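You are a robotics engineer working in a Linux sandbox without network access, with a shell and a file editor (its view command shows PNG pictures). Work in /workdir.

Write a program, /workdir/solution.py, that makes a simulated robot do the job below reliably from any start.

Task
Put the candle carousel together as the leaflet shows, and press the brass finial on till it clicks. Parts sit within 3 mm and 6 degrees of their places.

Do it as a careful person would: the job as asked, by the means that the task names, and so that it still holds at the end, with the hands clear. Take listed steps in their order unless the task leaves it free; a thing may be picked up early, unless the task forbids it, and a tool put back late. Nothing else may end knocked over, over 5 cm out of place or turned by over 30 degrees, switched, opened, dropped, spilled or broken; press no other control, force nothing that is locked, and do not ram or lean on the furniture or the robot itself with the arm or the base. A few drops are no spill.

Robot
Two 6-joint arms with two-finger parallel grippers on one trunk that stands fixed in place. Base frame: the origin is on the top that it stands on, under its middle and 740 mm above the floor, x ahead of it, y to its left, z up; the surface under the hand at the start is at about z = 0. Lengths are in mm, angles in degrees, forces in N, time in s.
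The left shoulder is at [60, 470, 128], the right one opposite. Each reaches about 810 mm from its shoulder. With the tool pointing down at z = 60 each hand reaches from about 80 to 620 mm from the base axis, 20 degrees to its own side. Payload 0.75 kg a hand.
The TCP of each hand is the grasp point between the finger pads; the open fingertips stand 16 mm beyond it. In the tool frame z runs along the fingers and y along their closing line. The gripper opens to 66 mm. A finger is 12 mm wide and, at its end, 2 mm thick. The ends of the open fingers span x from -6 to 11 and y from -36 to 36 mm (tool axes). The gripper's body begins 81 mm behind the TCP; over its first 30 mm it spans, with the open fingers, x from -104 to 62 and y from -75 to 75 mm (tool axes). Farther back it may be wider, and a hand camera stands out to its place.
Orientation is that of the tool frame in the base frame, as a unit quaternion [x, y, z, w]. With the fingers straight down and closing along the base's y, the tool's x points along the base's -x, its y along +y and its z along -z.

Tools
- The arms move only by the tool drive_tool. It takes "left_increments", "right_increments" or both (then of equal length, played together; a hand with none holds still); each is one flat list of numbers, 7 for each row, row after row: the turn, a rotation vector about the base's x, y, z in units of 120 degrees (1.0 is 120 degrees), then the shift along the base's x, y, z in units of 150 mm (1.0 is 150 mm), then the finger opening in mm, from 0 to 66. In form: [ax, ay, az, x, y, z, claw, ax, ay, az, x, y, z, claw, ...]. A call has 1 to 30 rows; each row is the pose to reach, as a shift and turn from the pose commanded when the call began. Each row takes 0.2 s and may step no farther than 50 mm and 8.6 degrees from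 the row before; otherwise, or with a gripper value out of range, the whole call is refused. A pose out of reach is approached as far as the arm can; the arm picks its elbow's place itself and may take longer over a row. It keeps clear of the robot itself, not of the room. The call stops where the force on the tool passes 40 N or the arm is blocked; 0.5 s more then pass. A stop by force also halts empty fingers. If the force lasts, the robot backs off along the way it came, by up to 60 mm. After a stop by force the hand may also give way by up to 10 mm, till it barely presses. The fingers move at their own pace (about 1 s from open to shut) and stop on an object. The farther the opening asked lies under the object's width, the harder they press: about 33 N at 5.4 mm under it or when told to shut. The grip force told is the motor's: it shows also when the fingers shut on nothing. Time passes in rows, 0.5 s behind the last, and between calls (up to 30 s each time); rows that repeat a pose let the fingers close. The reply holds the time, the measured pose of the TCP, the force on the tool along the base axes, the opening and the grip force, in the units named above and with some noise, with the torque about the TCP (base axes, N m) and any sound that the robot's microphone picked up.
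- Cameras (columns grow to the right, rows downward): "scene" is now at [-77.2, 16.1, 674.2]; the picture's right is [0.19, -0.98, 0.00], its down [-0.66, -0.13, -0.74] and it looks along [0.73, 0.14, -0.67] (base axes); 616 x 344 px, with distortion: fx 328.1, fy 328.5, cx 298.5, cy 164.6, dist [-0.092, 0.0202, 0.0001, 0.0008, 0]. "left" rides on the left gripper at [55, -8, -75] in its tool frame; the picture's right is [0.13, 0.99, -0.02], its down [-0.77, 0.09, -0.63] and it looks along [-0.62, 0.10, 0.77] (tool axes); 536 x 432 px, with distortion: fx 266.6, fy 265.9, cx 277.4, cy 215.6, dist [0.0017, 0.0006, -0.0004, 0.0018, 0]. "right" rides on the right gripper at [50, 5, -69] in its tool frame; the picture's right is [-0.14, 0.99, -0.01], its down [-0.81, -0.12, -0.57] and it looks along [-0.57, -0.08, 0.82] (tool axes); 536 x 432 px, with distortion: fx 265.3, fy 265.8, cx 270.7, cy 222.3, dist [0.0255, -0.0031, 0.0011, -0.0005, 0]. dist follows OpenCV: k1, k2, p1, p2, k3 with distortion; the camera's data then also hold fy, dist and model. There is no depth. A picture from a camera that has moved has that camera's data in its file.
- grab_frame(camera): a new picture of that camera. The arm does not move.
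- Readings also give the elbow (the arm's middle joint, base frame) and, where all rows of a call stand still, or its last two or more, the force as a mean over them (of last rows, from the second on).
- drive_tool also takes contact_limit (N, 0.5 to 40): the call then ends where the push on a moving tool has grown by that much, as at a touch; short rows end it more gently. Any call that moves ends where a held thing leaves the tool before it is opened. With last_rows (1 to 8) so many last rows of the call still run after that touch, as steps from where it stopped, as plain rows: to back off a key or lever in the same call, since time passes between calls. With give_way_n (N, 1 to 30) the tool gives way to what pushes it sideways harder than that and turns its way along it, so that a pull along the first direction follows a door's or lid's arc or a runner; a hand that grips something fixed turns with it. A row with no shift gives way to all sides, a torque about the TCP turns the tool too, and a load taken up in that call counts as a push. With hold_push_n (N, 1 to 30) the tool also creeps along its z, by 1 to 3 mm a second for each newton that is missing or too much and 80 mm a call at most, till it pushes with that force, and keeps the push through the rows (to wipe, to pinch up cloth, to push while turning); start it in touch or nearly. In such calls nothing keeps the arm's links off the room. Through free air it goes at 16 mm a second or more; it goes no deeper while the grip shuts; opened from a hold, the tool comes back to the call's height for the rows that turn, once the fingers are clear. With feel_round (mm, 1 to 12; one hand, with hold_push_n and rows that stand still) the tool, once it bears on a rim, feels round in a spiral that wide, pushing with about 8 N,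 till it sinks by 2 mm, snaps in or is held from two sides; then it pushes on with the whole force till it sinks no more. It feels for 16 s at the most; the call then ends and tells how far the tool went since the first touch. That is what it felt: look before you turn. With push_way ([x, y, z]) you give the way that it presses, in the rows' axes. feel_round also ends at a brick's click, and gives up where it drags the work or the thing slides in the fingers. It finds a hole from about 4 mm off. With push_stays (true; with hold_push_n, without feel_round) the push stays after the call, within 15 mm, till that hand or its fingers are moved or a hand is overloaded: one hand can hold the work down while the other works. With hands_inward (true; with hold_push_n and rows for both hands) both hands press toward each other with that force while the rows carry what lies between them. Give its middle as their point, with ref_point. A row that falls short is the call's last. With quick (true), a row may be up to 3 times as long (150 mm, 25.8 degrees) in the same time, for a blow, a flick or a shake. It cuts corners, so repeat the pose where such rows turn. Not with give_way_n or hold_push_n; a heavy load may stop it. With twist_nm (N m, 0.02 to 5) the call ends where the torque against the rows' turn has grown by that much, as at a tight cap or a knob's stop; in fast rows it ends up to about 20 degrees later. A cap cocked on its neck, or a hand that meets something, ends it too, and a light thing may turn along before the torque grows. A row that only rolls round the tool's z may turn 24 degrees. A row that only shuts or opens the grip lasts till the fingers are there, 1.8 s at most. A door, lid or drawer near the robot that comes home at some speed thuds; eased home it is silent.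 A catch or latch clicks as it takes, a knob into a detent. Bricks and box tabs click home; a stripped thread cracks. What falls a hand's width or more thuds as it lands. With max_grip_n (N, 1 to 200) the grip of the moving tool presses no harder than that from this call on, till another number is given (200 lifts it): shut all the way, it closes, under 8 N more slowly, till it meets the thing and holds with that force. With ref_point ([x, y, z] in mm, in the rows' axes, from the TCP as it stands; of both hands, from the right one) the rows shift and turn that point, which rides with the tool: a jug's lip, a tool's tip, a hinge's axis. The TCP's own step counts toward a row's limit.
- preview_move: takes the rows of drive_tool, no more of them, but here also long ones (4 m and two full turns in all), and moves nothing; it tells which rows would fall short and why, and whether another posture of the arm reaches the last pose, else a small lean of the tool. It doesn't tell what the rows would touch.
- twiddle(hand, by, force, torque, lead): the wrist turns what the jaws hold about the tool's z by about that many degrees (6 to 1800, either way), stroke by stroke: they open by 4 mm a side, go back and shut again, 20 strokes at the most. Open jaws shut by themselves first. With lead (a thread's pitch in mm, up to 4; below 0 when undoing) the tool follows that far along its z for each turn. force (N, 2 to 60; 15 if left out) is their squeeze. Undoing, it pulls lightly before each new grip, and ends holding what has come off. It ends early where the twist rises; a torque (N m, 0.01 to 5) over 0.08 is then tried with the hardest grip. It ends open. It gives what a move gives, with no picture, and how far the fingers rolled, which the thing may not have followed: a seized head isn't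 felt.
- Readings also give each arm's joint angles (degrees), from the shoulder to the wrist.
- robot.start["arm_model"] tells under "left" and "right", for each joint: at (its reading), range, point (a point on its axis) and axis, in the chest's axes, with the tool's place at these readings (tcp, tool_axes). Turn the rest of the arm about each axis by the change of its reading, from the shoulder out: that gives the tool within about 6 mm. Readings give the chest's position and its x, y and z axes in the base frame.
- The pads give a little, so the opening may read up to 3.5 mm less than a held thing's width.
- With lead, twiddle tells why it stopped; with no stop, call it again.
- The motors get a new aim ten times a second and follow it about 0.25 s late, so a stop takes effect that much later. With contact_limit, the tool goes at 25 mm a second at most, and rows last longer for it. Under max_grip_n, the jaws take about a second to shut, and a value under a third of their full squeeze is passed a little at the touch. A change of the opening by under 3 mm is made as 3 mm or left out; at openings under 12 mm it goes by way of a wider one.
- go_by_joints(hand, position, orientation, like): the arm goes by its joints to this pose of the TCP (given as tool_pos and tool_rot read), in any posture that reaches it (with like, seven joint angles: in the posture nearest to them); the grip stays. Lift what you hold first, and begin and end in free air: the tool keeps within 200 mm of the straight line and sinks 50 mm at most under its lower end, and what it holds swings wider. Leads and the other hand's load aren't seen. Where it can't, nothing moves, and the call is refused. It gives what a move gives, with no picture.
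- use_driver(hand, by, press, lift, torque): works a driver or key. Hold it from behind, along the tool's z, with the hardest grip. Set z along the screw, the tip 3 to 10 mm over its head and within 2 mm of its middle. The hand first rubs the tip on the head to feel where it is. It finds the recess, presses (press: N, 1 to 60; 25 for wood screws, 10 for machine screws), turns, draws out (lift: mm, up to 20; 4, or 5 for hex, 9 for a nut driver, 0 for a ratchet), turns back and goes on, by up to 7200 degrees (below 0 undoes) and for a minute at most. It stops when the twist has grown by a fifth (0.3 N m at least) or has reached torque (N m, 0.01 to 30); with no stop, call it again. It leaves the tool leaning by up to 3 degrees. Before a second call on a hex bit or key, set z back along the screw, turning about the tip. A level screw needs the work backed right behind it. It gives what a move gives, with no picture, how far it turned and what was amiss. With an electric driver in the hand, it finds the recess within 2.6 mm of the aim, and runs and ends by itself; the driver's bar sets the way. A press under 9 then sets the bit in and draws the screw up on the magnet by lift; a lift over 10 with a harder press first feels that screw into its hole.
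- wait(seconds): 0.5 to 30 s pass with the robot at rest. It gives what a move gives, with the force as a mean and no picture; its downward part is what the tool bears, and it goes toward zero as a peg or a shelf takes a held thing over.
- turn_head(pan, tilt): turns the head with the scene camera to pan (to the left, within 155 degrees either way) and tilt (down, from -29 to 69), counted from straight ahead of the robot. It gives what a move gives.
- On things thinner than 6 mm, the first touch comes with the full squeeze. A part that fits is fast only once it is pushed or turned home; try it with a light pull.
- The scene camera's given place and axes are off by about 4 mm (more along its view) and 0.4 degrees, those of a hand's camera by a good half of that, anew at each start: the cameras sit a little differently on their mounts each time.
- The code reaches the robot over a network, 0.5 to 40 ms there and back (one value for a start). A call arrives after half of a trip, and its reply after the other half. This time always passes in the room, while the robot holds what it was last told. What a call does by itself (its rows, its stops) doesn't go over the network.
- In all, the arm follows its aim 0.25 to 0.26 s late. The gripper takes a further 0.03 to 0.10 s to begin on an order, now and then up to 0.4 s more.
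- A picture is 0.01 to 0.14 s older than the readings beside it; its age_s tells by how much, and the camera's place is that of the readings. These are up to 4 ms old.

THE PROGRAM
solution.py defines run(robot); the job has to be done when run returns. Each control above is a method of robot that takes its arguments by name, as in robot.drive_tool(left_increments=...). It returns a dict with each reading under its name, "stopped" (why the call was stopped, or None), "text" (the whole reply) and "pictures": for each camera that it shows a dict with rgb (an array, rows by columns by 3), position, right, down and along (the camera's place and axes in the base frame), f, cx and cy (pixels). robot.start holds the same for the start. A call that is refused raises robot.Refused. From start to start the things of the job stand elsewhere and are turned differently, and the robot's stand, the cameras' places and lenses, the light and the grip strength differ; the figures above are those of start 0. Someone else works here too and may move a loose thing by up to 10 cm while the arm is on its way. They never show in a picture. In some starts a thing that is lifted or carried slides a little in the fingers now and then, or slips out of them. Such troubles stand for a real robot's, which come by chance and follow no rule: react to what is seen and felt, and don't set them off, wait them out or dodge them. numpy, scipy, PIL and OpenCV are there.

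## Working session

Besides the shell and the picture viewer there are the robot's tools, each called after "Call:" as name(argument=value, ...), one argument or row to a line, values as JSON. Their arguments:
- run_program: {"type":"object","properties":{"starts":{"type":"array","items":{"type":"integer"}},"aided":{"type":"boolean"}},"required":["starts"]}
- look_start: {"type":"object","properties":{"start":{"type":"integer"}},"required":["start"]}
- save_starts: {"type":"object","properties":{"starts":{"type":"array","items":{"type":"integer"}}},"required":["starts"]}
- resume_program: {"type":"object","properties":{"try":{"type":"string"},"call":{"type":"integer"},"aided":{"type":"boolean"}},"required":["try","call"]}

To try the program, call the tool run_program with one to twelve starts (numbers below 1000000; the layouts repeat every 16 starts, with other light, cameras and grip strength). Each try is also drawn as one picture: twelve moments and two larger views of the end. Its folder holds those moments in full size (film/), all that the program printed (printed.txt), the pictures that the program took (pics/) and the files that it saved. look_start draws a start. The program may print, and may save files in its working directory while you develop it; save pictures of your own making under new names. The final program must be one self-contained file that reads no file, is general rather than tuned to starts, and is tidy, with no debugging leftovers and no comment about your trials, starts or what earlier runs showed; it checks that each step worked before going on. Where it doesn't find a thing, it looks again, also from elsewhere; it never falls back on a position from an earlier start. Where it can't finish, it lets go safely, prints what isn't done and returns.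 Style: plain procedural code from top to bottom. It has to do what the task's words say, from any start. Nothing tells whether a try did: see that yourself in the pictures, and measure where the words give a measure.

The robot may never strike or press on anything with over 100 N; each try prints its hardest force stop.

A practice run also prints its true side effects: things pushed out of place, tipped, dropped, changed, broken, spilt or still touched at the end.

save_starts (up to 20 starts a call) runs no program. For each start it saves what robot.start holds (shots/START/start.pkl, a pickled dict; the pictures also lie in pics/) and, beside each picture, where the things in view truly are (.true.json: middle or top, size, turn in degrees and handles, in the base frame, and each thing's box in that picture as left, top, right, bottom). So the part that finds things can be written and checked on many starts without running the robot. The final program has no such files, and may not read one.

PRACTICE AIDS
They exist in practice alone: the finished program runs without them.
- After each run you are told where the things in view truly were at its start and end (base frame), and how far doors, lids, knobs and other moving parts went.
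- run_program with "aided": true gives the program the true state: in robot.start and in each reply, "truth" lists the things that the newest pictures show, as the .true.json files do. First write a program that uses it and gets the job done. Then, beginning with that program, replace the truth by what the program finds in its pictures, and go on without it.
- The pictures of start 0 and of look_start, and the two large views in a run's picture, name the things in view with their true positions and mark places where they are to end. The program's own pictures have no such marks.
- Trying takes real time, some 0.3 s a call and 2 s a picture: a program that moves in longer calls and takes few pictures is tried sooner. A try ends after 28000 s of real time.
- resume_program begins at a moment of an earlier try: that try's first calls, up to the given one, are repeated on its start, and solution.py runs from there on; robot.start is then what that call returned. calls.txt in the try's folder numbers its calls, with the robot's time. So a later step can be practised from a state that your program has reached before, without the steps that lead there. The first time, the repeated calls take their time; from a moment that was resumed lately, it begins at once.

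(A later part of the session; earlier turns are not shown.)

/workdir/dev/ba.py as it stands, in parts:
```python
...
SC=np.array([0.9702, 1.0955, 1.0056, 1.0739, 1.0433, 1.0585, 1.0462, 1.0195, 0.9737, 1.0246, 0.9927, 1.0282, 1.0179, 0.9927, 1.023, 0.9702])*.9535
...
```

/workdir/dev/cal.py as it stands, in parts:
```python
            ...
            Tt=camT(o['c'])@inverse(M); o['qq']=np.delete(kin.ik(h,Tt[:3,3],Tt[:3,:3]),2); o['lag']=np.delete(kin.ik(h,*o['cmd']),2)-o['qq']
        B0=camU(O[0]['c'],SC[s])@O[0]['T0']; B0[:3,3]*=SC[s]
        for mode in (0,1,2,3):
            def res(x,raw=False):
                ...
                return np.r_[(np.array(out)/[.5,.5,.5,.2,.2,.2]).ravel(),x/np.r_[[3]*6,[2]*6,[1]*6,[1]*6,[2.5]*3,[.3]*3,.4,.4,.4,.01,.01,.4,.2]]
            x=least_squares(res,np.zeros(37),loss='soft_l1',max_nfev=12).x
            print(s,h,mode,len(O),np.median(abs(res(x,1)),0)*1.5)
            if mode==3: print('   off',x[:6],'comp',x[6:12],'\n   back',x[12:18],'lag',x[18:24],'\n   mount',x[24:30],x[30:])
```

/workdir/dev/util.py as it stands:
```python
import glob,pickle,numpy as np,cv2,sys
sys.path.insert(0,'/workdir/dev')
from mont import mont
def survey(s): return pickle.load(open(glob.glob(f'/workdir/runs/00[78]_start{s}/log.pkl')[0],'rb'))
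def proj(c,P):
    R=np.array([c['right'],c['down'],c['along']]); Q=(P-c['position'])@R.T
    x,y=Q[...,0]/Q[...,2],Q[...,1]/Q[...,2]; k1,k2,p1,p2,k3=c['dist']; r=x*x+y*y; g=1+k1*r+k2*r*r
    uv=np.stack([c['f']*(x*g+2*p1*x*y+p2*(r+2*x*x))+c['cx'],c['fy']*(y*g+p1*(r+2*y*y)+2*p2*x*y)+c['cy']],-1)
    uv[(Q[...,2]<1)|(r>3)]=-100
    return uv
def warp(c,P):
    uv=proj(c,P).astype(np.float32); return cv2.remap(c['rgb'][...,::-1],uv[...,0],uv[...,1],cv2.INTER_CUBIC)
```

```bash
cd /workdir/dev; python3 - <<'E'
s=open('cal.py').read()
s=s.replace("x=least_squares(res,np.zeros(37),loss='soft_l1',max_nfev=12).x","""x=np.zeros(37)
            for it in range(3):
                r=res(x); J=np.array([(res(x+e*1e-3)-r)*1e3 for e in np.eye(37)]).T; w=np.ones(len(r))
                for k in range(8):
                    d=-np.linalg.solve(J.T@(J*w[:,None]),J.T@(w*r)); w=1/(1+((r+J@d)/.7)**2); w[-37:]=1
                x=x+d""").replace("B0[:3,3]*=SC[s]","B0[:3,3]*=SC[s]; B0[2,3]+=2.8").replace("(0,1,2,3)","(0,2,3)").replace(",0)*1.5)",",0)*1.5,np.percentile(abs(res(x,1)),92,axis=0))").replace("'\\n   back'","'back'").replace("'\\n   mount',x[24:30],x[30:]","'\\n  mount',x[24:30],x[36:]")
s=s.replace("        B0=camU","        if s==0 and h=='left':\n            for o in O[:16]: print(o['qq'].round(),o['g'],o['lag'])\n        B0=camU")
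open('cal.py','w').write(s)
E
python3 cal.py
```

```text
[ 44.  46.  45.   9.  93. -18.] [ 0.    9.24  3.74 -0.12  0.01  0.01] [-0.04  0.55 -1.32 -0.46  0.03 -0.31]
[ 51.  28.  72. -20.  68. -64.] [ 0.    7.93  3.83  0.14  0.13 -0.02] [ 0.45 -2.69  1.58 -1.25 -2.17  0.95]
[ 23.  15. 112.  59.  44. -97.] [ 0.    5.99  3.25 -0.32 -0.08  0.  ] [ 0.22 -1.76  0.7   0.89 -1.6  -0.78]
[ 40.  27.  69.   7.  81. -37.] [ 0.    7.74  3.81 -0.11  0.09  0.  ] [ 0.55  0.13 -0.37 -1.03 -0.65  0.68]
[45. 27. 71. 21. 66. 43.] [ 0.    7.86  3.93 -0.16  0.2   0.03] [ 0.16  0.65 -0.8   0.36  0.2   0.17]
[ 40.  38.  59.  15.  81. -48.] [ 0.    8.71  3.78 -0.2   0.06  0.01] [ 0.29  0.1  -0.59 -0.95 -0.84  0.26]
[52. 15. 94. 14. 42. 53.] [ 0.    6.6   3.86 -0.04  0.32  0.03] [ 0.   -1.47 -0.52  0.3   0.32 -0.06]
[45. 33. 57. 13. 89. 11.] [ 0.    8.33  3.81 -0.13  0.07  0.01] [-0.07  0.84 -1.75 -0.63  0.65 -0.27]
[ 64.  33.  74. -40.  74. -19.] [ 0.    8.13  3.65  0.35 -0.01 -0.03] [ 0.3  -1.55  0.43 -1.33 -0.73  0.75]
[49. 24. 82. 14. 53. 45.] [ 0.    7.54  3.87 -0.07  0.25  0.02] [-0.24 -1.57 -0.62  0.16  0.31  0.3 ]
[ 49.  49.  33. -10.  99. -59.] [ 0.    9.37  3.72  0.06  0.02 -0.  ] [ 0.35 -0.73  0.84 -0.76 -1.36 -0.05]
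[40. 41. 60. 28. 77. 37.] [ 0.    8.87  3.74 -0.24  0.04  0.02] [-0.23 -1.7  -0.83  0.38  0.44  0.12]
[ 44.  24.  83.   3.  60. -43.] [ 0.    7.46  3.76 -0.06  0.18 -0.01] [ 0.52 -2.1   0.48 -1.26 -1.08  0.82]
[ 50.  12.  99. -21.  44. -54.] [ 0.    6.23  3.78  0.09  0.26 -0.03] [ 0.53 -1.76  0.95 -2.07 -1.59  2.06]
[ 62.  47.  48. -40.  93. -21.] [ 0.    9.25  3.7   0.38 -0.04 -0.03] [ 0.21  0.19 -0.16 -1.04 -0.42  0.88]
[41. 30. 77. 21. 63.  2.] [ 0.    8.02  3.73 -0.18  0.13  0.02] [-0.01 -1.78 -0.47 -0.2   0.18  0.34]
0 left 0 29 [0.32 0.28 0.51 0.07 0.05 0.05] [0.55 1.24 1.1  0.11 0.14 0.11]
0 left 2 29 [0.27 0.24 0.26 0.06 0.09 0.04] [0.49 0.8  0.57 0.15 0.15 0.09]
0 left 3 29 [0.28 0.2  0.25 0.08 0.09 0.04] [0.45 0.8  0.51 0.15 0.15 0.08]
   off [-0.43 -0.6   0.12  1.79 -1.31 -0.77] comp [ 0.    0.05  0.08 -0.07 -0.26  0.01] back [ 0.   -0.07  0.01 -0.01 -0.04 -0.23] lag [-0.01 -0.01 -0.02 -0.05 -0.02 -0.05] 
  mount [-1.7  -0.46 -4.08 -0.19  0.11  0.13] [-0.17]
0 right 0 29 [0.2  0.22 0.18 0.03 0.04 0.03] [0.24 0.38 0.27 0.09 0.08 0.07]
0 right 2 29 [0.2  0.21 0.19 0.03 0.03 0.03] [0.24 0.38 0.28 0.09 0.07 0.06]
0 right 3 29 [0.21 0.17 0.14 0.03 0.03 0.02] [0.25 0.41 0.21 0.09 0.07 0.05]
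   off [ 0.02  0.12  0.06 -0.26  0.13 -3.53] comp [ 0.   -0.01 -0.07 -0.04  0.13  0.02] back [ 0.    0.01  0.01 -0.01  0.08 -0.  ] lag [ 0.01 -0.01 -0.01 -0.03 -0.03 -0.05] 
  mount [ 2.64 -0.22  2.68  0.22  0.13  0.01] [-0.03]
14 left 0 29 [0.25 0.43 0.29 0.05 0.07 0.07] [1.11 1.56 1.12 0.17 0.13 0.15]
14 left 2 29 [0.23 0.29 0.2  0.08 0.11 0.07] [0.81 0.93 0.34 0.23 0.21 0.11]
14 left 3 29 [0.29 0.22 0.18 0.09 0.1  0.05] [0.65 1.06 0.31 0.17 0.23 0.14]
   off [-0.16  0.98 -0.26 -0.92  2.43 -3.18] comp [ 0.   -0.05 -0.22  0.04  0.79  0.07] back [ 0.    0.11 -0.03 -0.04 -0.15  0.15] lag [-0.13  0.   -0.01 -0.14 -0.1  -0.16] 
  mount [-1.38 -1.83 -3.6   0.02 -0.07  0.01] [-0.01]
14 right 0 29 [0.2  0.27 0.22 0.09 0.06 0.06] [0.25 0.48 0.43 0.12 0.08 0.1 ]
14 right 2 29 [0.2  0.22 0.15 0.09 0.07 0.04] [0.23 0.46 0.31 0.14 0.11 0.05]
14 right 3 29 [0.2  0.17 0.13 0.1  0.06 0.04] [0.25 0.47 0.29 0.13 0.12 0.06]
   off [-1.59 -0.58  0.18  3.95  0.87  0.8 ] comp [ 0.    0.03  0.01  0.17 -0.24 -0.05] back [ 0.   -0.06  0.02 -0.03  0.03 -0.23] lag [ 0.06 -0.   -0.01  0.04 -0.01 -0.  ] 
  mount [ 0.91 -0.01 -5.04 -0.06  0.21  0.14] [-0.07]
15 left 0 29 [0.19 0.15 0.23 0.08 0.06 0.03] [0.35 0.4  0.43 0.11 0.11 0.04]
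15 left 2 29 [0.19 0.13 0.19 0.07 0.07 0.03] [0.41 0.31 0.38 0.12 0.11 0.05]
15 left 3 29 [0.18 0.14 0.19 0.06 0.08 0.02] [0.41 0.31 0.31 0.11 0.12 0.04]
   off [-1.28 -0.26 -0.05  3.48  0.17  0.74] comp [ 0.    0.01  0.05 -0.04 -0.33 -0.03] back [ 0.   -0.03 -0.01  0.    0.05 -0.08] lag [0.   0.01 0.   0.05 0.03 0.05] 
  mount [-2.34 -0.14  0.88 -0.39  0.06  0.07] [-0.02]
15 right 0 29 [0.43 0.68 0.42 0.03 0.04 0.12] [0.71 1.66 0.76 0.1  0.11 0.19]
15 right 2 29 [0.44 0.34 0.16 0.11 0.11 0.03] [0.53 1.27 0.41 0.19 0.18 0.09]
15 right 3 29 [0.42 0.32 0.17 0.11 0.1  0.03] [0.69 1.11 0.32 0.16 0.17 0.08]
   off [-0.46 -0.81  1.27  1.82 -0.05 -1.31] comp [ 0.    0.04 -0.24  0.53 -0.28 -0.08] back [ 0.   -0.09  0.14 -0.08 -0.37 -0.41] lag [ 0.08 -0.01  0.01  0.04  0.01  0.01] 
  mount [ 2.11 -2.73 -0.32 -0.24 -0.02 -0.06] [-0.02]
```

```bash
cd /workdir && ls -R dev | head -50 && ls runs | head -50
```

```text
dev:
ba.py
base0.py
base1.py
cal.py
k0.py
kin.py
m_base.py
m_base2.py
mont.py
src
util.py

dev/src:
10_geometry.py
20_shapes.py
002_start1
003_start0
004_start0
005_start0
007_start1
007_start2
007_start3
007_start4
007_start5
007_start6
007_start7
007_start8
008_start0
008_start10
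008_start11
008_start12
008_start13
008_start14
008_start15
008_start9
009_start0
009_start14
009_start15
```

```bash
cd /workdir && cat dev/src/10_geometry.py dev/src/20_shapes.py dev/kin.py
```

```text
"""Puts the candle carousel together in the leaflet's order and presses the finial home."""
from itertools import product
from types import SimpleNamespace as Record

import cv2
import numpy as np
from scipy.spatial import ConvexHull
from scipy.spatial.transform import Rotation

# ---------------------------------------------------------------- poses

X, Y, Z = np.eye(3)
DEG = np.pi / 180
norm = np.linalg.norm


def unit(v):
    v = np.asarray(v, float)
    return v / (norm(v, axis=-1, keepdims=True) + 1e-12)


def wrap(degrees, period=360):
    return (degrees + period / 2) % period - period / 2


def heading(v):
    return np.arctan2(v[1], v[0]) / DEG


def angle(a, b):
    return np.arccos(np.clip(unit(a) @ unit(b), -1, 1)) / DEG


def shift(v):
    T = np.eye(4)
    T[:3, 3] = v
    return T


def twist(d):
    """Pose from a shift (mm) and a rotation vector (radians)."""
    T = shift(d[:3])
    T[:3, :3] = cv2.Rodrigues(np.array(d[3:], float))[0]
    return T


def untwist(T):
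    return np.r_[T[:3, 3], Rotation.from_matrix(T[:3, :3]).as_rotvec()]


def turn(axis, degrees):
    return twist([0, 0, 0, *(axis * degrees * DEG)])


def inverse(T):
    back = np.eye(4)
    back[:3, :3] = T[:3, :3].T
    back[:3, 3] = -T[:3, 3] @ T[:3, :3]
    return back


def apply(T, points):
    return np.asarray(points, float) @ T[:3, :3].T + T[:3, 3]


def adjoint(T):
    """Carries a small twist from the frame T to the frame that T is given in."""
    x, y, z = T[:3, 3]
    A = np.zeros((6, 6))
    A[:3, :3] = A[3:, 3:] = T[:3, :3]
    A[:3, 3:] = np.array([[0, -z, y], [z, 0, -x], [-y, x, 0]]) @ T[:3, :3]
    return A


# ---------------------------------------------------------------- building blocks of shapes

OUTLINE, CREASE, INNER, HOLE = range(4)
WOOD, WALNUT, BRASS, RED, GREEN, ORANGE, WHITE, GREY = range(8)
COMPASS = unit([d for d in product((-1, 0, 1), repeat=3) if any(d)])


def edge_rows(point, along, first, second, outward, kind, colour):
    """Edge samples: place, tangent (as long as the sample), both faces' normals, outward way, kind, colour."""
    columns = [c.reshape(-1, 3) for c in np.broadcast_arrays(point, along, first, second, outward)]
    return np.hstack(columns + [np.tile([kind, colour], (len(columns[0]), 1))])


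def line(a, b, first, second, outward, kind, colour):
    count = max(1, round(norm(b - a, axis=-1).max() / 2))
    return np.vstack([edge_rows(a + (b - a) * (i + 0.5) / count, (b - a) / count, first, second, outward, kind, colour)
                      for i in range(count)])


def spokes(count, phase=0.0):
    a = (np.arange(count) + phase) * 2 * np.pi / count
    return np.c_[np.cos(a), np.sin(a), 0 * a]


def lathe(profile, colour, at=(0, 0, 0)):
    """A turned piece from its (radius, height) profile, bottom to top. A piece is (edges, convex solids)."""
    profile = np.array([(0, profile[0][1]), *profile, (0, profile[-1][1])], float)
    steps = np.diff(profile, axis=0)
    normals = unit(np.c_[steps[:, 1], -steps[:, 0]])
    edges, solids = [], []
    for (r, z), a, b in zip(profile[1:], normals, normals[1:]):
        bend = np.arctan2(a[0] * b[1] - a[1] * b[0], a @ b) / DEG
        if bend > 0 or bend < -50:
            out = spokes(max(24, round(r) * 3))
            first, second = out * a[0] + Z * a[1], out * b[0] + Z * b[1]
            kind = CREASE if bend > 50 else OUTLINE if bend > 0 else INNER
            edges.append(edge_rows(at + out * r + Z * z, np.cross(Z, out) * 2 * np.pi * r / len(out),
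                                   first, second, unit(first + second), kind, colour))
    for (r0, z0), (r1, z1), n in zip(profile[1:], profile[2:], normals[1:]):
        if z1 > z0 + 0.3:
            out = spokes(120 if r0 > 20 else 32)
            first, second = (spokes(len(out), phase) * n[0] + Z * n[1] for phase in (-0.5, 0.5))
            edges.append(line(at + out * r0 + Z * z0, at + out * r1 + Z * z1, first, second, unit(first + second),
                              OUTLINE, colour))
            out = spokes(32 if r0 > 20 else 12)
            solids.append(at + np.vstack([out * r0 + Z * z0, out * r1 + Z * z1]))
    return np.vstack(edges), solids


def prism(corners, low, high, colour, T=np.eye(4)):
    """A convex, anticlockwise outline drawn out along z and then placed at T."""
    corners = np.c_[corners, np.zeros(len(corners))]
    sides = unit(np.cross(np.roll(corners, -1, 0) - corners, Z)) @ T[:3, :3].T
    bottom, top, up = apply(T, corners + Z * low), apply(T, corners + Z * high), T[:3, 2]
    edges = []
    for i, after in enumerate(sides):
        side = sides[i - 1]
        edges += [line(top[i - 1], top[i], up, side, unit(side + up), CREASE, colour),
                  line(bottom[i - 1], bottom[i], -up, side, unit(side - up), CREASE, colour),
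                  line(bottom[i], top[i], side, after, unit(side + after), CREASE if side @ after < 0.5 else OUTLINE,
                       colour)]
    return np.vstack(edges), [np.vstack([bottom, top])]


def box(xs, ys, zs, colour, T=np.eye(4)):
    return prism([(xs[0], ys[0]), (xs[1], ys[0]), (xs[1], ys[1]), (xs[0], ys[1])], *zs, colour, T)


def hole(radius, at, facing=Z):
    out = spokes(20)
    return edge_rows(at + out * radius, np.cross(Z, out) * radius * np.pi / 10, facing, facing, out, HOLE, GREY), []


def square_hole(half, T):
    corners, outward = apply(T, spokes(4, 0.5) * half * 2 ** 0.5), spokes(4) @ T[:3, :3].T
    return line(np.roll(corners, 1, 0), corners, T[:3, 2], T[:3, 2], outward, HOLE, GREY), []


def shape(*pieces):
    """Joins pieces: edge samples for the cameras, bounding planes for lines of sight and for clearances."""
    edges = np.vstack([piece[0] for piece in pieces])
    solids = [solid for piece in pieces for solid in piece[1]]
    faces = [np.vstack([unit(np.unique(ConvexHull(s).equations[:, :3].round(5) + 0.0, axis=0)), COMPASS])
             for s in solids]
    most = max(map(len, faces))
    normals = np.array([np.resize(f, (most, 3)) for f in faces])
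    offsets = np.array([(s @ n.T).max(0) for s, n in zip(solids, normals)])
    centres = np.array([(s.max(0) + s.min(0)) / 2 for s in solids])
    radii = np.array([norm(s - c, axis=1).max() for s, c in zip(solids, centres)])
    for n, offset in zip(normals, offsets):
        edges = edges[((edges[:, :3] + 0.1 * (edges[:, 6:9] + edges[:, 9:12])) @ n.T - offset).max(1) > 0]
    corners = np.vstack(solids)
    middle = (corners.max(0) + corners.min(0)) / 2
    return Record(point=edges[:, :3], along=edges[:, 3:6], first=edges[:, 6:9], second=edges[:, 9:12],
                  outward=edges[:, 12:15], kind=edges[:, 15].astype(int), colour=edges[:, 16].astype(int),
                  normals=normals, offsets=offsets, centres=centres, radii=radii, corners=corners,
                  middle=middle, radius=norm(corners - middle, axis=1).max())


import numpy as np
from scipy.spatial.transform import Rotation as Ro
SH={'left':np.array([60.,470,128]),'right':np.array([60.,-470,128])}
def rot(ax,deg): 
    return Ro.from_rotvec(np.array(ax,float)*np.radians(deg)).as_matrix()
X,Y,Z=np.eye(3)
def tool(az,tilt=0,roll=0):
    "az: heading, tilt: from straight down toward the heading"
    return rot(Z,az)@rot(Y,180-tilt)@rot(Z,roll)
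def fk(h,q):
    s=1 if h=='right' else -1
    R=rot(Z,s*q[0])@rot(Y,q[1]); p=SH[h]+R@[59.55,0,300]; e=p
    R=R@rot(Y,q[3]); p=p+R@[0,0,300]; w=p
    R=R@rot(Z,s*q[4])@rot(Y,q[5])@rot(Z,s*q[6]); p=p+R@[0,0,199.8]
    return p,R,e,w
def ik(h,p,R,flip=False):
    s=1 if h=='right' else -1
    w=np.array(p)-R[:,2]*199.8-SH[h]
    a=np.degrees(np.arctan2(w[1],w[0])); r=np.hypot(w[0],w[1]); d=np.hypot(r,w[2])
    L1=np.hypot(59.55,300); off=np.degrees(np.arctan2(59.55,300))
    c=(d*d-L1*L1-300**2)/(2*L1*300)
    if abs(c)>1: return None
    b=np.arccos(c)
    q2=np.degrees(np.arctan2(r,w[2])-np.arctan2(300*np.sin(b),L1+300*c))-off
    q4=np.degrees(b)+off
    M=(rot(Z,a)@rot(Y,q2+q4)).T@R
    q5,q6,q7=Ro.from_matrix(M).as_euler('ZYZ',degrees=True)
    if flip: q5,q6,q7=(q5+360)%360-180,-q6,(q7+360)%360-180
    return np.array([s*a,q2,0,q4,s*q5,q6,s*q7])
if __name__=='__main__':
    import pickle
    for s in range(3):
        d=pickle.load(open(f'/workdir/shots/{s}/start.pkl','rb'))
        for h in SH:
            m=d['arm_model'][h]
            p,R,_,_=fk(h,m['at']); print(p.round(1),d[h+'_tool_pos'],m['point'][1],(Ro.from_matrix(R)*Ro.from_quat(d[h+'_tool_rot']).inv()).magnitude()*57.3, ik(h,p,R).round(1))
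```

```bash
cd /workdir && cat dev/ba.py dev/m_base2.py
```

```text
# shape bundle adjustment tools (dev only)
import sys; sys.path.insert(0,'/workdir/dev')
from util import *
for f in ('10_geometry','20_shapes'): exec(open(f'/workdir/dev/src/{f}.py').read())
SC=np.array([0.9702, 1.0955, 1.0056, 1.0739, 1.0433, 1.0585, 1.0462, 1.0195, 0.9737, 1.0246, 0.9927, 1.0282, 1.0179, 0.9927, 1.023, 0.9702])*.9535
def camT(c):
    T=shift(c['position']); T[:3,:3]=Rotation.from_matrix(np.array([c['right'],c['down'],c['along']]).T).as_matrix(); return T
def project(c,Q):
    z=np.maximum(Q[...,2],1e-3); x,y=np.clip(Q[...,0]/z,-2,2),np.clip(Q[...,1]/z,-2,2); k1,k2,p1,p2,k3=c['dist']; r=x*x+y*y; g=1+k1*r+k2*r*r
    return np.stack([c['f']*(x*g+2*p1*x*y+p2*(r+2*x*x))+c['cx'],c['fy']*(y*g+p1*(r+2*y*y)+2*p2*x*y)+c['cy']],-1)
def ray(c,uv):
    K=np.array([[c['f'],0,c['cx']],[0,c['fy'],c['cy']],[0,0,1]])
    p=cv2.undistortPoints(np.array(uv,float).reshape(-1,1,2),K,np.array(c['dist'],float))[:,0]
    return np.c_[p,np.ones(len(p))]
def blocked(sh,eye,pts,margin):
    d=pts-eye; L=norm(d,axis=1); u=d/L[:,None]; c=sh.centres-eye
    t=u@c.T; near=((c*c).sum(1)-t*t<(sh.radii+abs(margin))**2)&(t-sh.radii-margin<L[:,None])
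    i,j=np.nonzero(near)
    a=(sh.offsets+margin-sh.normals@eye)[j]; b=np.einsum('kpc,kc->kp',sh.normals[j],d[i])
    r=a/np.where(abs(b)<1e-9,1e-9,b)
    hit=np.where(b<0,r,0).max(1,initial=0)<np.where(b>=0,r,1).min(1,initial=1)
    out=np.zeros(len(pts),bool); out[i[hit]]=True; return out
def visible(c,sh,T,occ=(),spacing=3):
    "T: object(units) -> camera(units)"
    eye=inverse(T)[:3,3]; v=unit(eye-sh.point); a=(v*sh.first).sum(1); b=(v*sh.second).sum(1)
    sil=((a>0)!=(b>0))&(sh.kind<=CREASE)
    I=np.nonzero(sil|((np.minimum(a,b)>0.1)&(sh.kind>OUTLINE)))[0]
    Q=apply(T,sh.point[I]); uv=project(c,Q); H,W=c['rgb'].shape[:2]
    k=(Q[:,2]>10)&(uv[:,0]>5)&(uv[:,0]<W-6)&(uv[:,1]>5)&(uv[:,1]<H-6); I,Q,uv=I[k],Q[k],uv[k]
    l=norm(project(c,Q+sh.along[I]@T[:3,:3].T*.1)-uv,axis=1)*10
    k=np.diff(np.floor(np.r_[0,np.cumsum(np.minimum(l/spacing,1))]+1e-6))>0; I=I[k]
    I=I[~blocked(sh,eye,sh.point[I]+.15*(sh.first[I]+sh.second[I]),0)]
    for s2,T2 in occ:
        M=inverse(T2); I=I[~blocked(s2,M[:3,3],apply(M@T,sh.point[I]+.15*(sh.first[I]+sh.second[I])),0)]
    if 'mask' in c and len(I):
        uv=project(c,apply(T,sh.point[I])).round().astype(int); I=I[~c['mask'][uv[:,1],uv[:,0]]]
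    return I,sil[I]
def sample(img,uv):
    uv=uv.astype(np.float32); return cv2.remap(img,uv[...,0],uv[...,1],cv2.INTER_CUBIC,borderMode=cv2.BORDER_REPLICATE)
OPP=np.array([[1/3,1/3,1/3],[.8,-.8,0],[.45,.45,-.9]],np.float32)
def measure(c,sh,T,I,L):
    if 'opp' not in c: c['opp']=cv2.GaussianBlur(c['rgb'].astype(np.float32),(0,0),.6)@OPP.T
    R=T[:3,:3]; Q=apply(T,sh.point[I]); uv=project(c,Q)
    D=np.stack([(project(c,Q+e*.01)-uv)*100 for e in np.eye(3)],-1)@R
    t=unit(np.einsum('nij,nj->ni',D,sh.along[I])); n=np.c_[t[:,1],-t[:,0]]
    n*=np.sign(np.einsum('ni,nij,nj->n',n,D,sh.outward[I])+1e-9)[:,None]
    s=np.arange(-L-1,L+1.01,.5)
    pr=sum(sample(c['opp'],uv[:,None]+n[:,None]*s[None,:,None]+t[:,None]*k) for k in(-1.2,0,1.2))/3
    g=pr[:,2:]-pr[:,:-2]; m=norm(g,axis=2); s=s[1:-1]
    m=np.where((sh.kind[I]==HOLE)[:,None]&(g[...,0]<0),m*.4,m)
    rel=m/(pr[:,1:-1,0]+25)
    pk=(m[:,1:-1]>=m[:,:-2])&(m[:,1:-1]>m[:,2:])
    sc=pk*(rel/(rel+.05))[:,1:-1]*np.exp(-.5*(s[1:-1]/L)**2*1.5)
    j=sc.argmax(1)+1; r=np.arange(len(I)); a,b,cc=m[r,j-1],m[r,j],m[r,j+1]
    off=s[j]+.25*np.clip((a-cc)/np.minimum(a-2*b+cc,-1e-6),-1,1)
    w=sc.max(1)>0; st=rel[r,j]; w=w*st**2/(st**2+.035**2)
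    G=np.einsum('ni,nij->nj',n,D)
    return off,w,G,np.c_[G,np.cross(sh.point[I],G)],uv,n
def maps(c,sig):
    key=('m',sig)
    if key not in c:
        o=cv2.GaussianBlur(c['rgb'].astype(np.float32),(0,0),.7)@OPP.T
        gx=cv2.Sobel(o,-1,1,0,scale=1/8)/(o[...,:1]+25); gy=cv2.Sobel(o,-1,0,1,scale=1/8)/(o[...,:1]+25)
        xx,yy,xy=(gx*gx).sum(2),(gy*gy).sum(2),(gx*gy).sum(2)
        f=np.dstack([xx-yy,2*xy])/(xx+yy+.04**2)[...,None]
        c[key]=cv2.GaussianBlur(f,(0,0),sig)
    return c[key]
def coarse(c,sh,T,S,I,rng=np.random.default_rng(0),N=600):
    I=I[np.linspace(0,len(I)-1,min(len(I),200)).astype(int)]
    R=T[:3,:3]; Q=apply(T,sh.point[I]); uv=project(c,Q)
    D=np.stack([(project(c,Q+e*.01)-uv)*100 for e in np.eye(3)],-1)@R
    t=unit(np.einsum('nij,nj->ni',D,sh.along[I])); o=np.c_[t[:,1]**2-t[:,0]**2,-2*t[:,0]*t[:,1]]
    J=np.concatenate([D,np.cross(sh.point[I][:,None],D)],2)@np.linalg.cholesky(S+1e-12*np.eye(6))
    ev,V=np.linalg.eigh(np.einsum('nij,nik->jk',J,J)/len(I)); px=np.sqrt(np.maximum(ev,1e-9)); J=J@V
    z=rng.normal(size=(N*5,6))
    for sig in (4,4,3,3,2,2,1.2,1.2,.8):
        U=(uv+np.einsum('nij,kj->kni',J,z)).astype(np.float32)
        sc=(cv2.remap(maps(c,sig),U[...,0],U[...,1],cv2.INTER_LINEAR)*o).sum(2).mean(1)*max(1,sig/1.5)-.002*(z*z).sum(1)
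        top=z[np.argsort(-sc)[:20]]
        z=np.vstack([top,np.repeat(top,N//20,0)+rng.normal(size=(N,6))*np.minimum(.5,.5*sig/px)])
    return T@twist(np.linalg.cholesky(S+1e-12*np.eye(6))@V@top[0])
def prior(T,ct,cr,ot=.5,orr=.3):
    A=adjoint(inverse(T)); return A@np.diag(np.r_[[ct]*3,[cr*DEG]*3]**2)@A.T+np.diag(np.r_[np.ones(3)*ot,np.ones(3)*orr*DEG]**2)
def fit(c,sh,T,S,occ=(),Ls=(4,3,3,2,2),co=True):
    T0=T; I,_=visible(c,sh,T,occ)
    if len(I)<12: return T,0,0
    if co: T=coarse(c,sh,T,S,I)
    Si=np.linalg.inv(S)
    for L in Ls:
        I,_=visible(c,sh,T,occ)
        if len(I)<12: return T0,0,0
        off,w,G,J,uv,n=measure(c,sh,T,I,L); d=np.zeros(6); e=untwist(inverse(T0)@T)
        for _ in range(4):
            ww=w/(1+((off-J@d)/(L*.25))**2); d=np.linalg.solve(J.T@(J*ww[:,None])+Si,J.T@(ww*off)-Si@e)
        T=T@twist(d)
    return T,(w*(abs(off-J@d)<.8)).mean(),len(I)
def shape_step(make,par,obs,free,L=2,sig=1.0,poseprior=None):
    "obs: list of dict(c,T,occ,[T0,S]); updates par in place"
    sh=make(par); dP={}
    for k in free:
        for eps in (1e-4,-1e-4,3e-5):
            p=dict(par); p[k]+=eps; s2=make(p)
            if s2.point.shape==sh.point.shape and abs(s2.point-sh.point).max()<.05: dP[k]=(s2.point-sh.point)/eps; break
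        else: print('no deriv',k)
    keys=list(dP); K=len(keys); Hs=np.eye(K)/sig**2; gs=np.zeros(K); back=[]; rs=[]
    for o in obs:
        I,_=visible(o['c'],sh,o['T'],o.get('occ',()))
        if len(I)<12: continue
        off,w,G,J,uv,n=measure(o['c'],sh,o['T'],I,L); w=w/(1+(off/(L*.35))**2)
        B=np.stack([(dP[k][I]*G).sum(1) for k in keys],1)
        Si=np.linalg.inv(o['S']); e=untwist(inverse(o['T0'])@o['T'])
        Hp=np.linalg.inv(J.T@(J*w[:,None])+Si); gp=J.T@(w*off)-Si@e; C=J.T@(B*w[:,None])
        Hs+=B.T@(B*w[:,None])-C.T@Hp@C; gs+=B.T@(w*off)-C.T@Hp@gp; back.append((o,Hp,gp,C)); rs.append(np.sqrt((w*off**2).sum()/w.sum()))
    d=np.linalg.solve(Hs,gs)
    for k,v in zip(keys,d): par[k]+=v
    for o,Hp,gp,C in back: o['T']=o['T']@twist(Hp@(gp-C@d))
    return np.mean(rs),dict(zip(keys,np.sqrt(np.diag(np.linalg.inv(Hs)))))
def overlay(c,items,size=480,crop=True,pad=12,dots=True):
    uvs=[project(c,apply(T,sh.point[visible(c,sh,T,occ,2.5)[0]])) for sh,T,occ in items]
    H,W=c['rgb'].shape[:2]
    if crop and len(uvs[0]): lo=uvs[0].min(0)-pad; hi=uvs[0].max(0)+pad
    else: lo=np.zeros(2); hi=np.array([W,H])
    k=size/(hi-lo).max(); mid=(lo+hi)/2
    if W<600: k=-k
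    M=np.array([[k,0,size/2-k*mid[0]],[0,k,size/2-k*mid[1]]])
    im=cv2.warpAffine(np.ascontiguousarray(c['rgb'][...,::-1]),M,(size,size),flags=cv2.INTER_CUBIC)
    im=np.clip(im*(235/max(np.percentile(im,99),60)),0,255).astype(np.uint8)
    if dots:
        for uv in uvs:
            for p in uv: cv2.circle(im,tuple(((M@np.r_[p,1])*16).round().astype(int).tolist()),14,(0,255,0),-1,cv2.LINE_AA,4)
    return im
def grid(c,T,o,ex,ey,xr,yr,k,step=10):
    "rectify onto plane o+ex*a+ey*b (object units), a to the right, b up"
    a,b=np.meshgrid(np.arange(xr[0],xr[1],1/k),np.arange(yr[1],yr[0],-1/k))
    im=sample(np.ascontiguousarray(c['rgb'][...,::-1]),project(c,apply(T,np.array(o)+a[...,None]*ex+b[...,None]*ey)))
    im=np.clip(im*(235/max(np.percentile(im,99),60)),0,255).astype(np.uint8); ov=im.copy()
    for v in np.arange(np.ceil(xr[0]/step)*step,xr[1],step): cv2.line(ov,(int(round((v-xr[0])*k)),0),(int(round((v-xr[0])*k)),9999),(255,255,0),1)
    for v in np.arange(np.ceil(yr[0]/step)*step,yr[1],step): cv2.line(ov,(0,int(round((yr[1]-v)*k))),(9999,int(round((yr[1]-v)*k))),(255,255,0),1)
    im=cv2.addWeighted(im,.75,ov,.25,0); st=step*(1 if step*k>=28 else 2)
    for v in np.arange(np.ceil(xr[0]/st)*st,xr[1],st): cv2.putText(im,'%d'%v,(int((v-xr[0])*k),10),0,.35,(255,255,255),1)
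    for v in np.arange(np.ceil(yr[0]/st)*st,yr[1],st): cv2.putText(im,'%d'%v,(0,int((yr[1]-v)*k)),0,.35,(255,255,255),1)
    return im
def side(c,T,xr,yr,k,step=5):
    e=inverse(T)[:3,3]; return grid(c,T,(0,0,0),unit(np.cross(Z,e)),Z,xr,yr,k,step)
def fingermasks(log):
    for h in ('left','right'):
        cs=[e[2] for e in log if e[1]==h and e[3].get(h+'_finger_gap',66)>64]
        if len(cs)<4: continue
        A=np.array([c['rgb'] for c in cs],np.float32); A=np.array([cv2.GaussianBlur(a,(0,0),1) for a in A])
        m=(np.sort(A.max(3),0)[-2]<100)&((A.max(3)-A.min(3)).max(0)<36)
        m=cv2.morphologyEx(m.astype(np.uint8),cv2.MORPH_OPEN,np.ones((5,5)))
        n,lab,st,_=cv2.connectedComponentsWithStats(m); out=np.zeros_like(m)
        for i in np.argsort(-st[1:,4])[:2]+1: cv2.fillConvexPoly(out,cv2.convexHull(np.argwhere(lab==i)[:,::-1].astype(np.int32)),1)
        if out.mean()>.55: out=m
        out=cv2.dilate(out,np.ones((9,9)))>0
        for c in cs: c['mask']=out
def truthT(t,mid,s):
    T=turn(Z,t['yaw']); T[:3,3]=np.array(t['centre'])/s; return T@shift(-np.array(mid))
def camU(c,s):
    T=camT(c); T[:3,3]/=s; return T
def lite(c): return {k:v for k,v in c.items() if isinstance(k,str) and k!='opp'}
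def show(par,sd=None): print(', '.join(f'{k}={v:.2f}'+(f'~{sd[k]:.2f}' if sd and sd.get(k,0)>.1 else '') for k,v in par.items()))
from ba import *
def mk(p):
    g=Record(**p); H=g.H
    P=[lathe([(g.R0,0),(g.R0,g.z0),(g.Rt,g.z1),(g.Rt,H)],WALNUT),lathe([(g.wr,H),(g.wr,H+g.wh)],BRASS),lathe([(g.pr,H+g.wh),(g.pr,g.pz),(g.pr2,g.top)],GREY)]
    for d in spokes(4): P+=[lathe([(g.fr,H),(g.fr,H+g.fh),(g.cr,H+g.fh2),(g.cr,H+g.ch-2.1),(g.cr2,H+g.ch)],BRASS,d*g.cR),hole(g.ci,d*g.cR+Z*(H+g.ch))]
    for d in spokes(4,.5): P+=[hole(g.hr,d*g.hR+Z*H)]
    return shape(*P)
if __name__=='__main__':
    par,obs=pickle.load(open('/workdir/tmp/base.pkl','rb'))
    del par['R1'],par['z2']; par.update(R0=107,z0=7.1,z1=10.1,cr=10)
    cal=[o for o in obs if o['name']=='cal'][::2]
    for L in (4,3,3,2,2,2,2):
        r,sd=shape_step(mk,par,cal,[k for k in par if k!='Rt'],L); print(round(r,3),end=' ')
    show(par,sd); k=105/par['R0']; par={a:b*k for a,b in par.items()}; show(par); sh=mk(par)
    for o in obs:
        o['T'][:3,3]*=k; o['T'],q,n=fit(o['c'],sh,o['T'],o['S'],co=False); o['c']=lite(o['c']); o['q']=q
    pickle.dump((par,obs),open('/workdir/tmp/base2.pkl','wb'))
```

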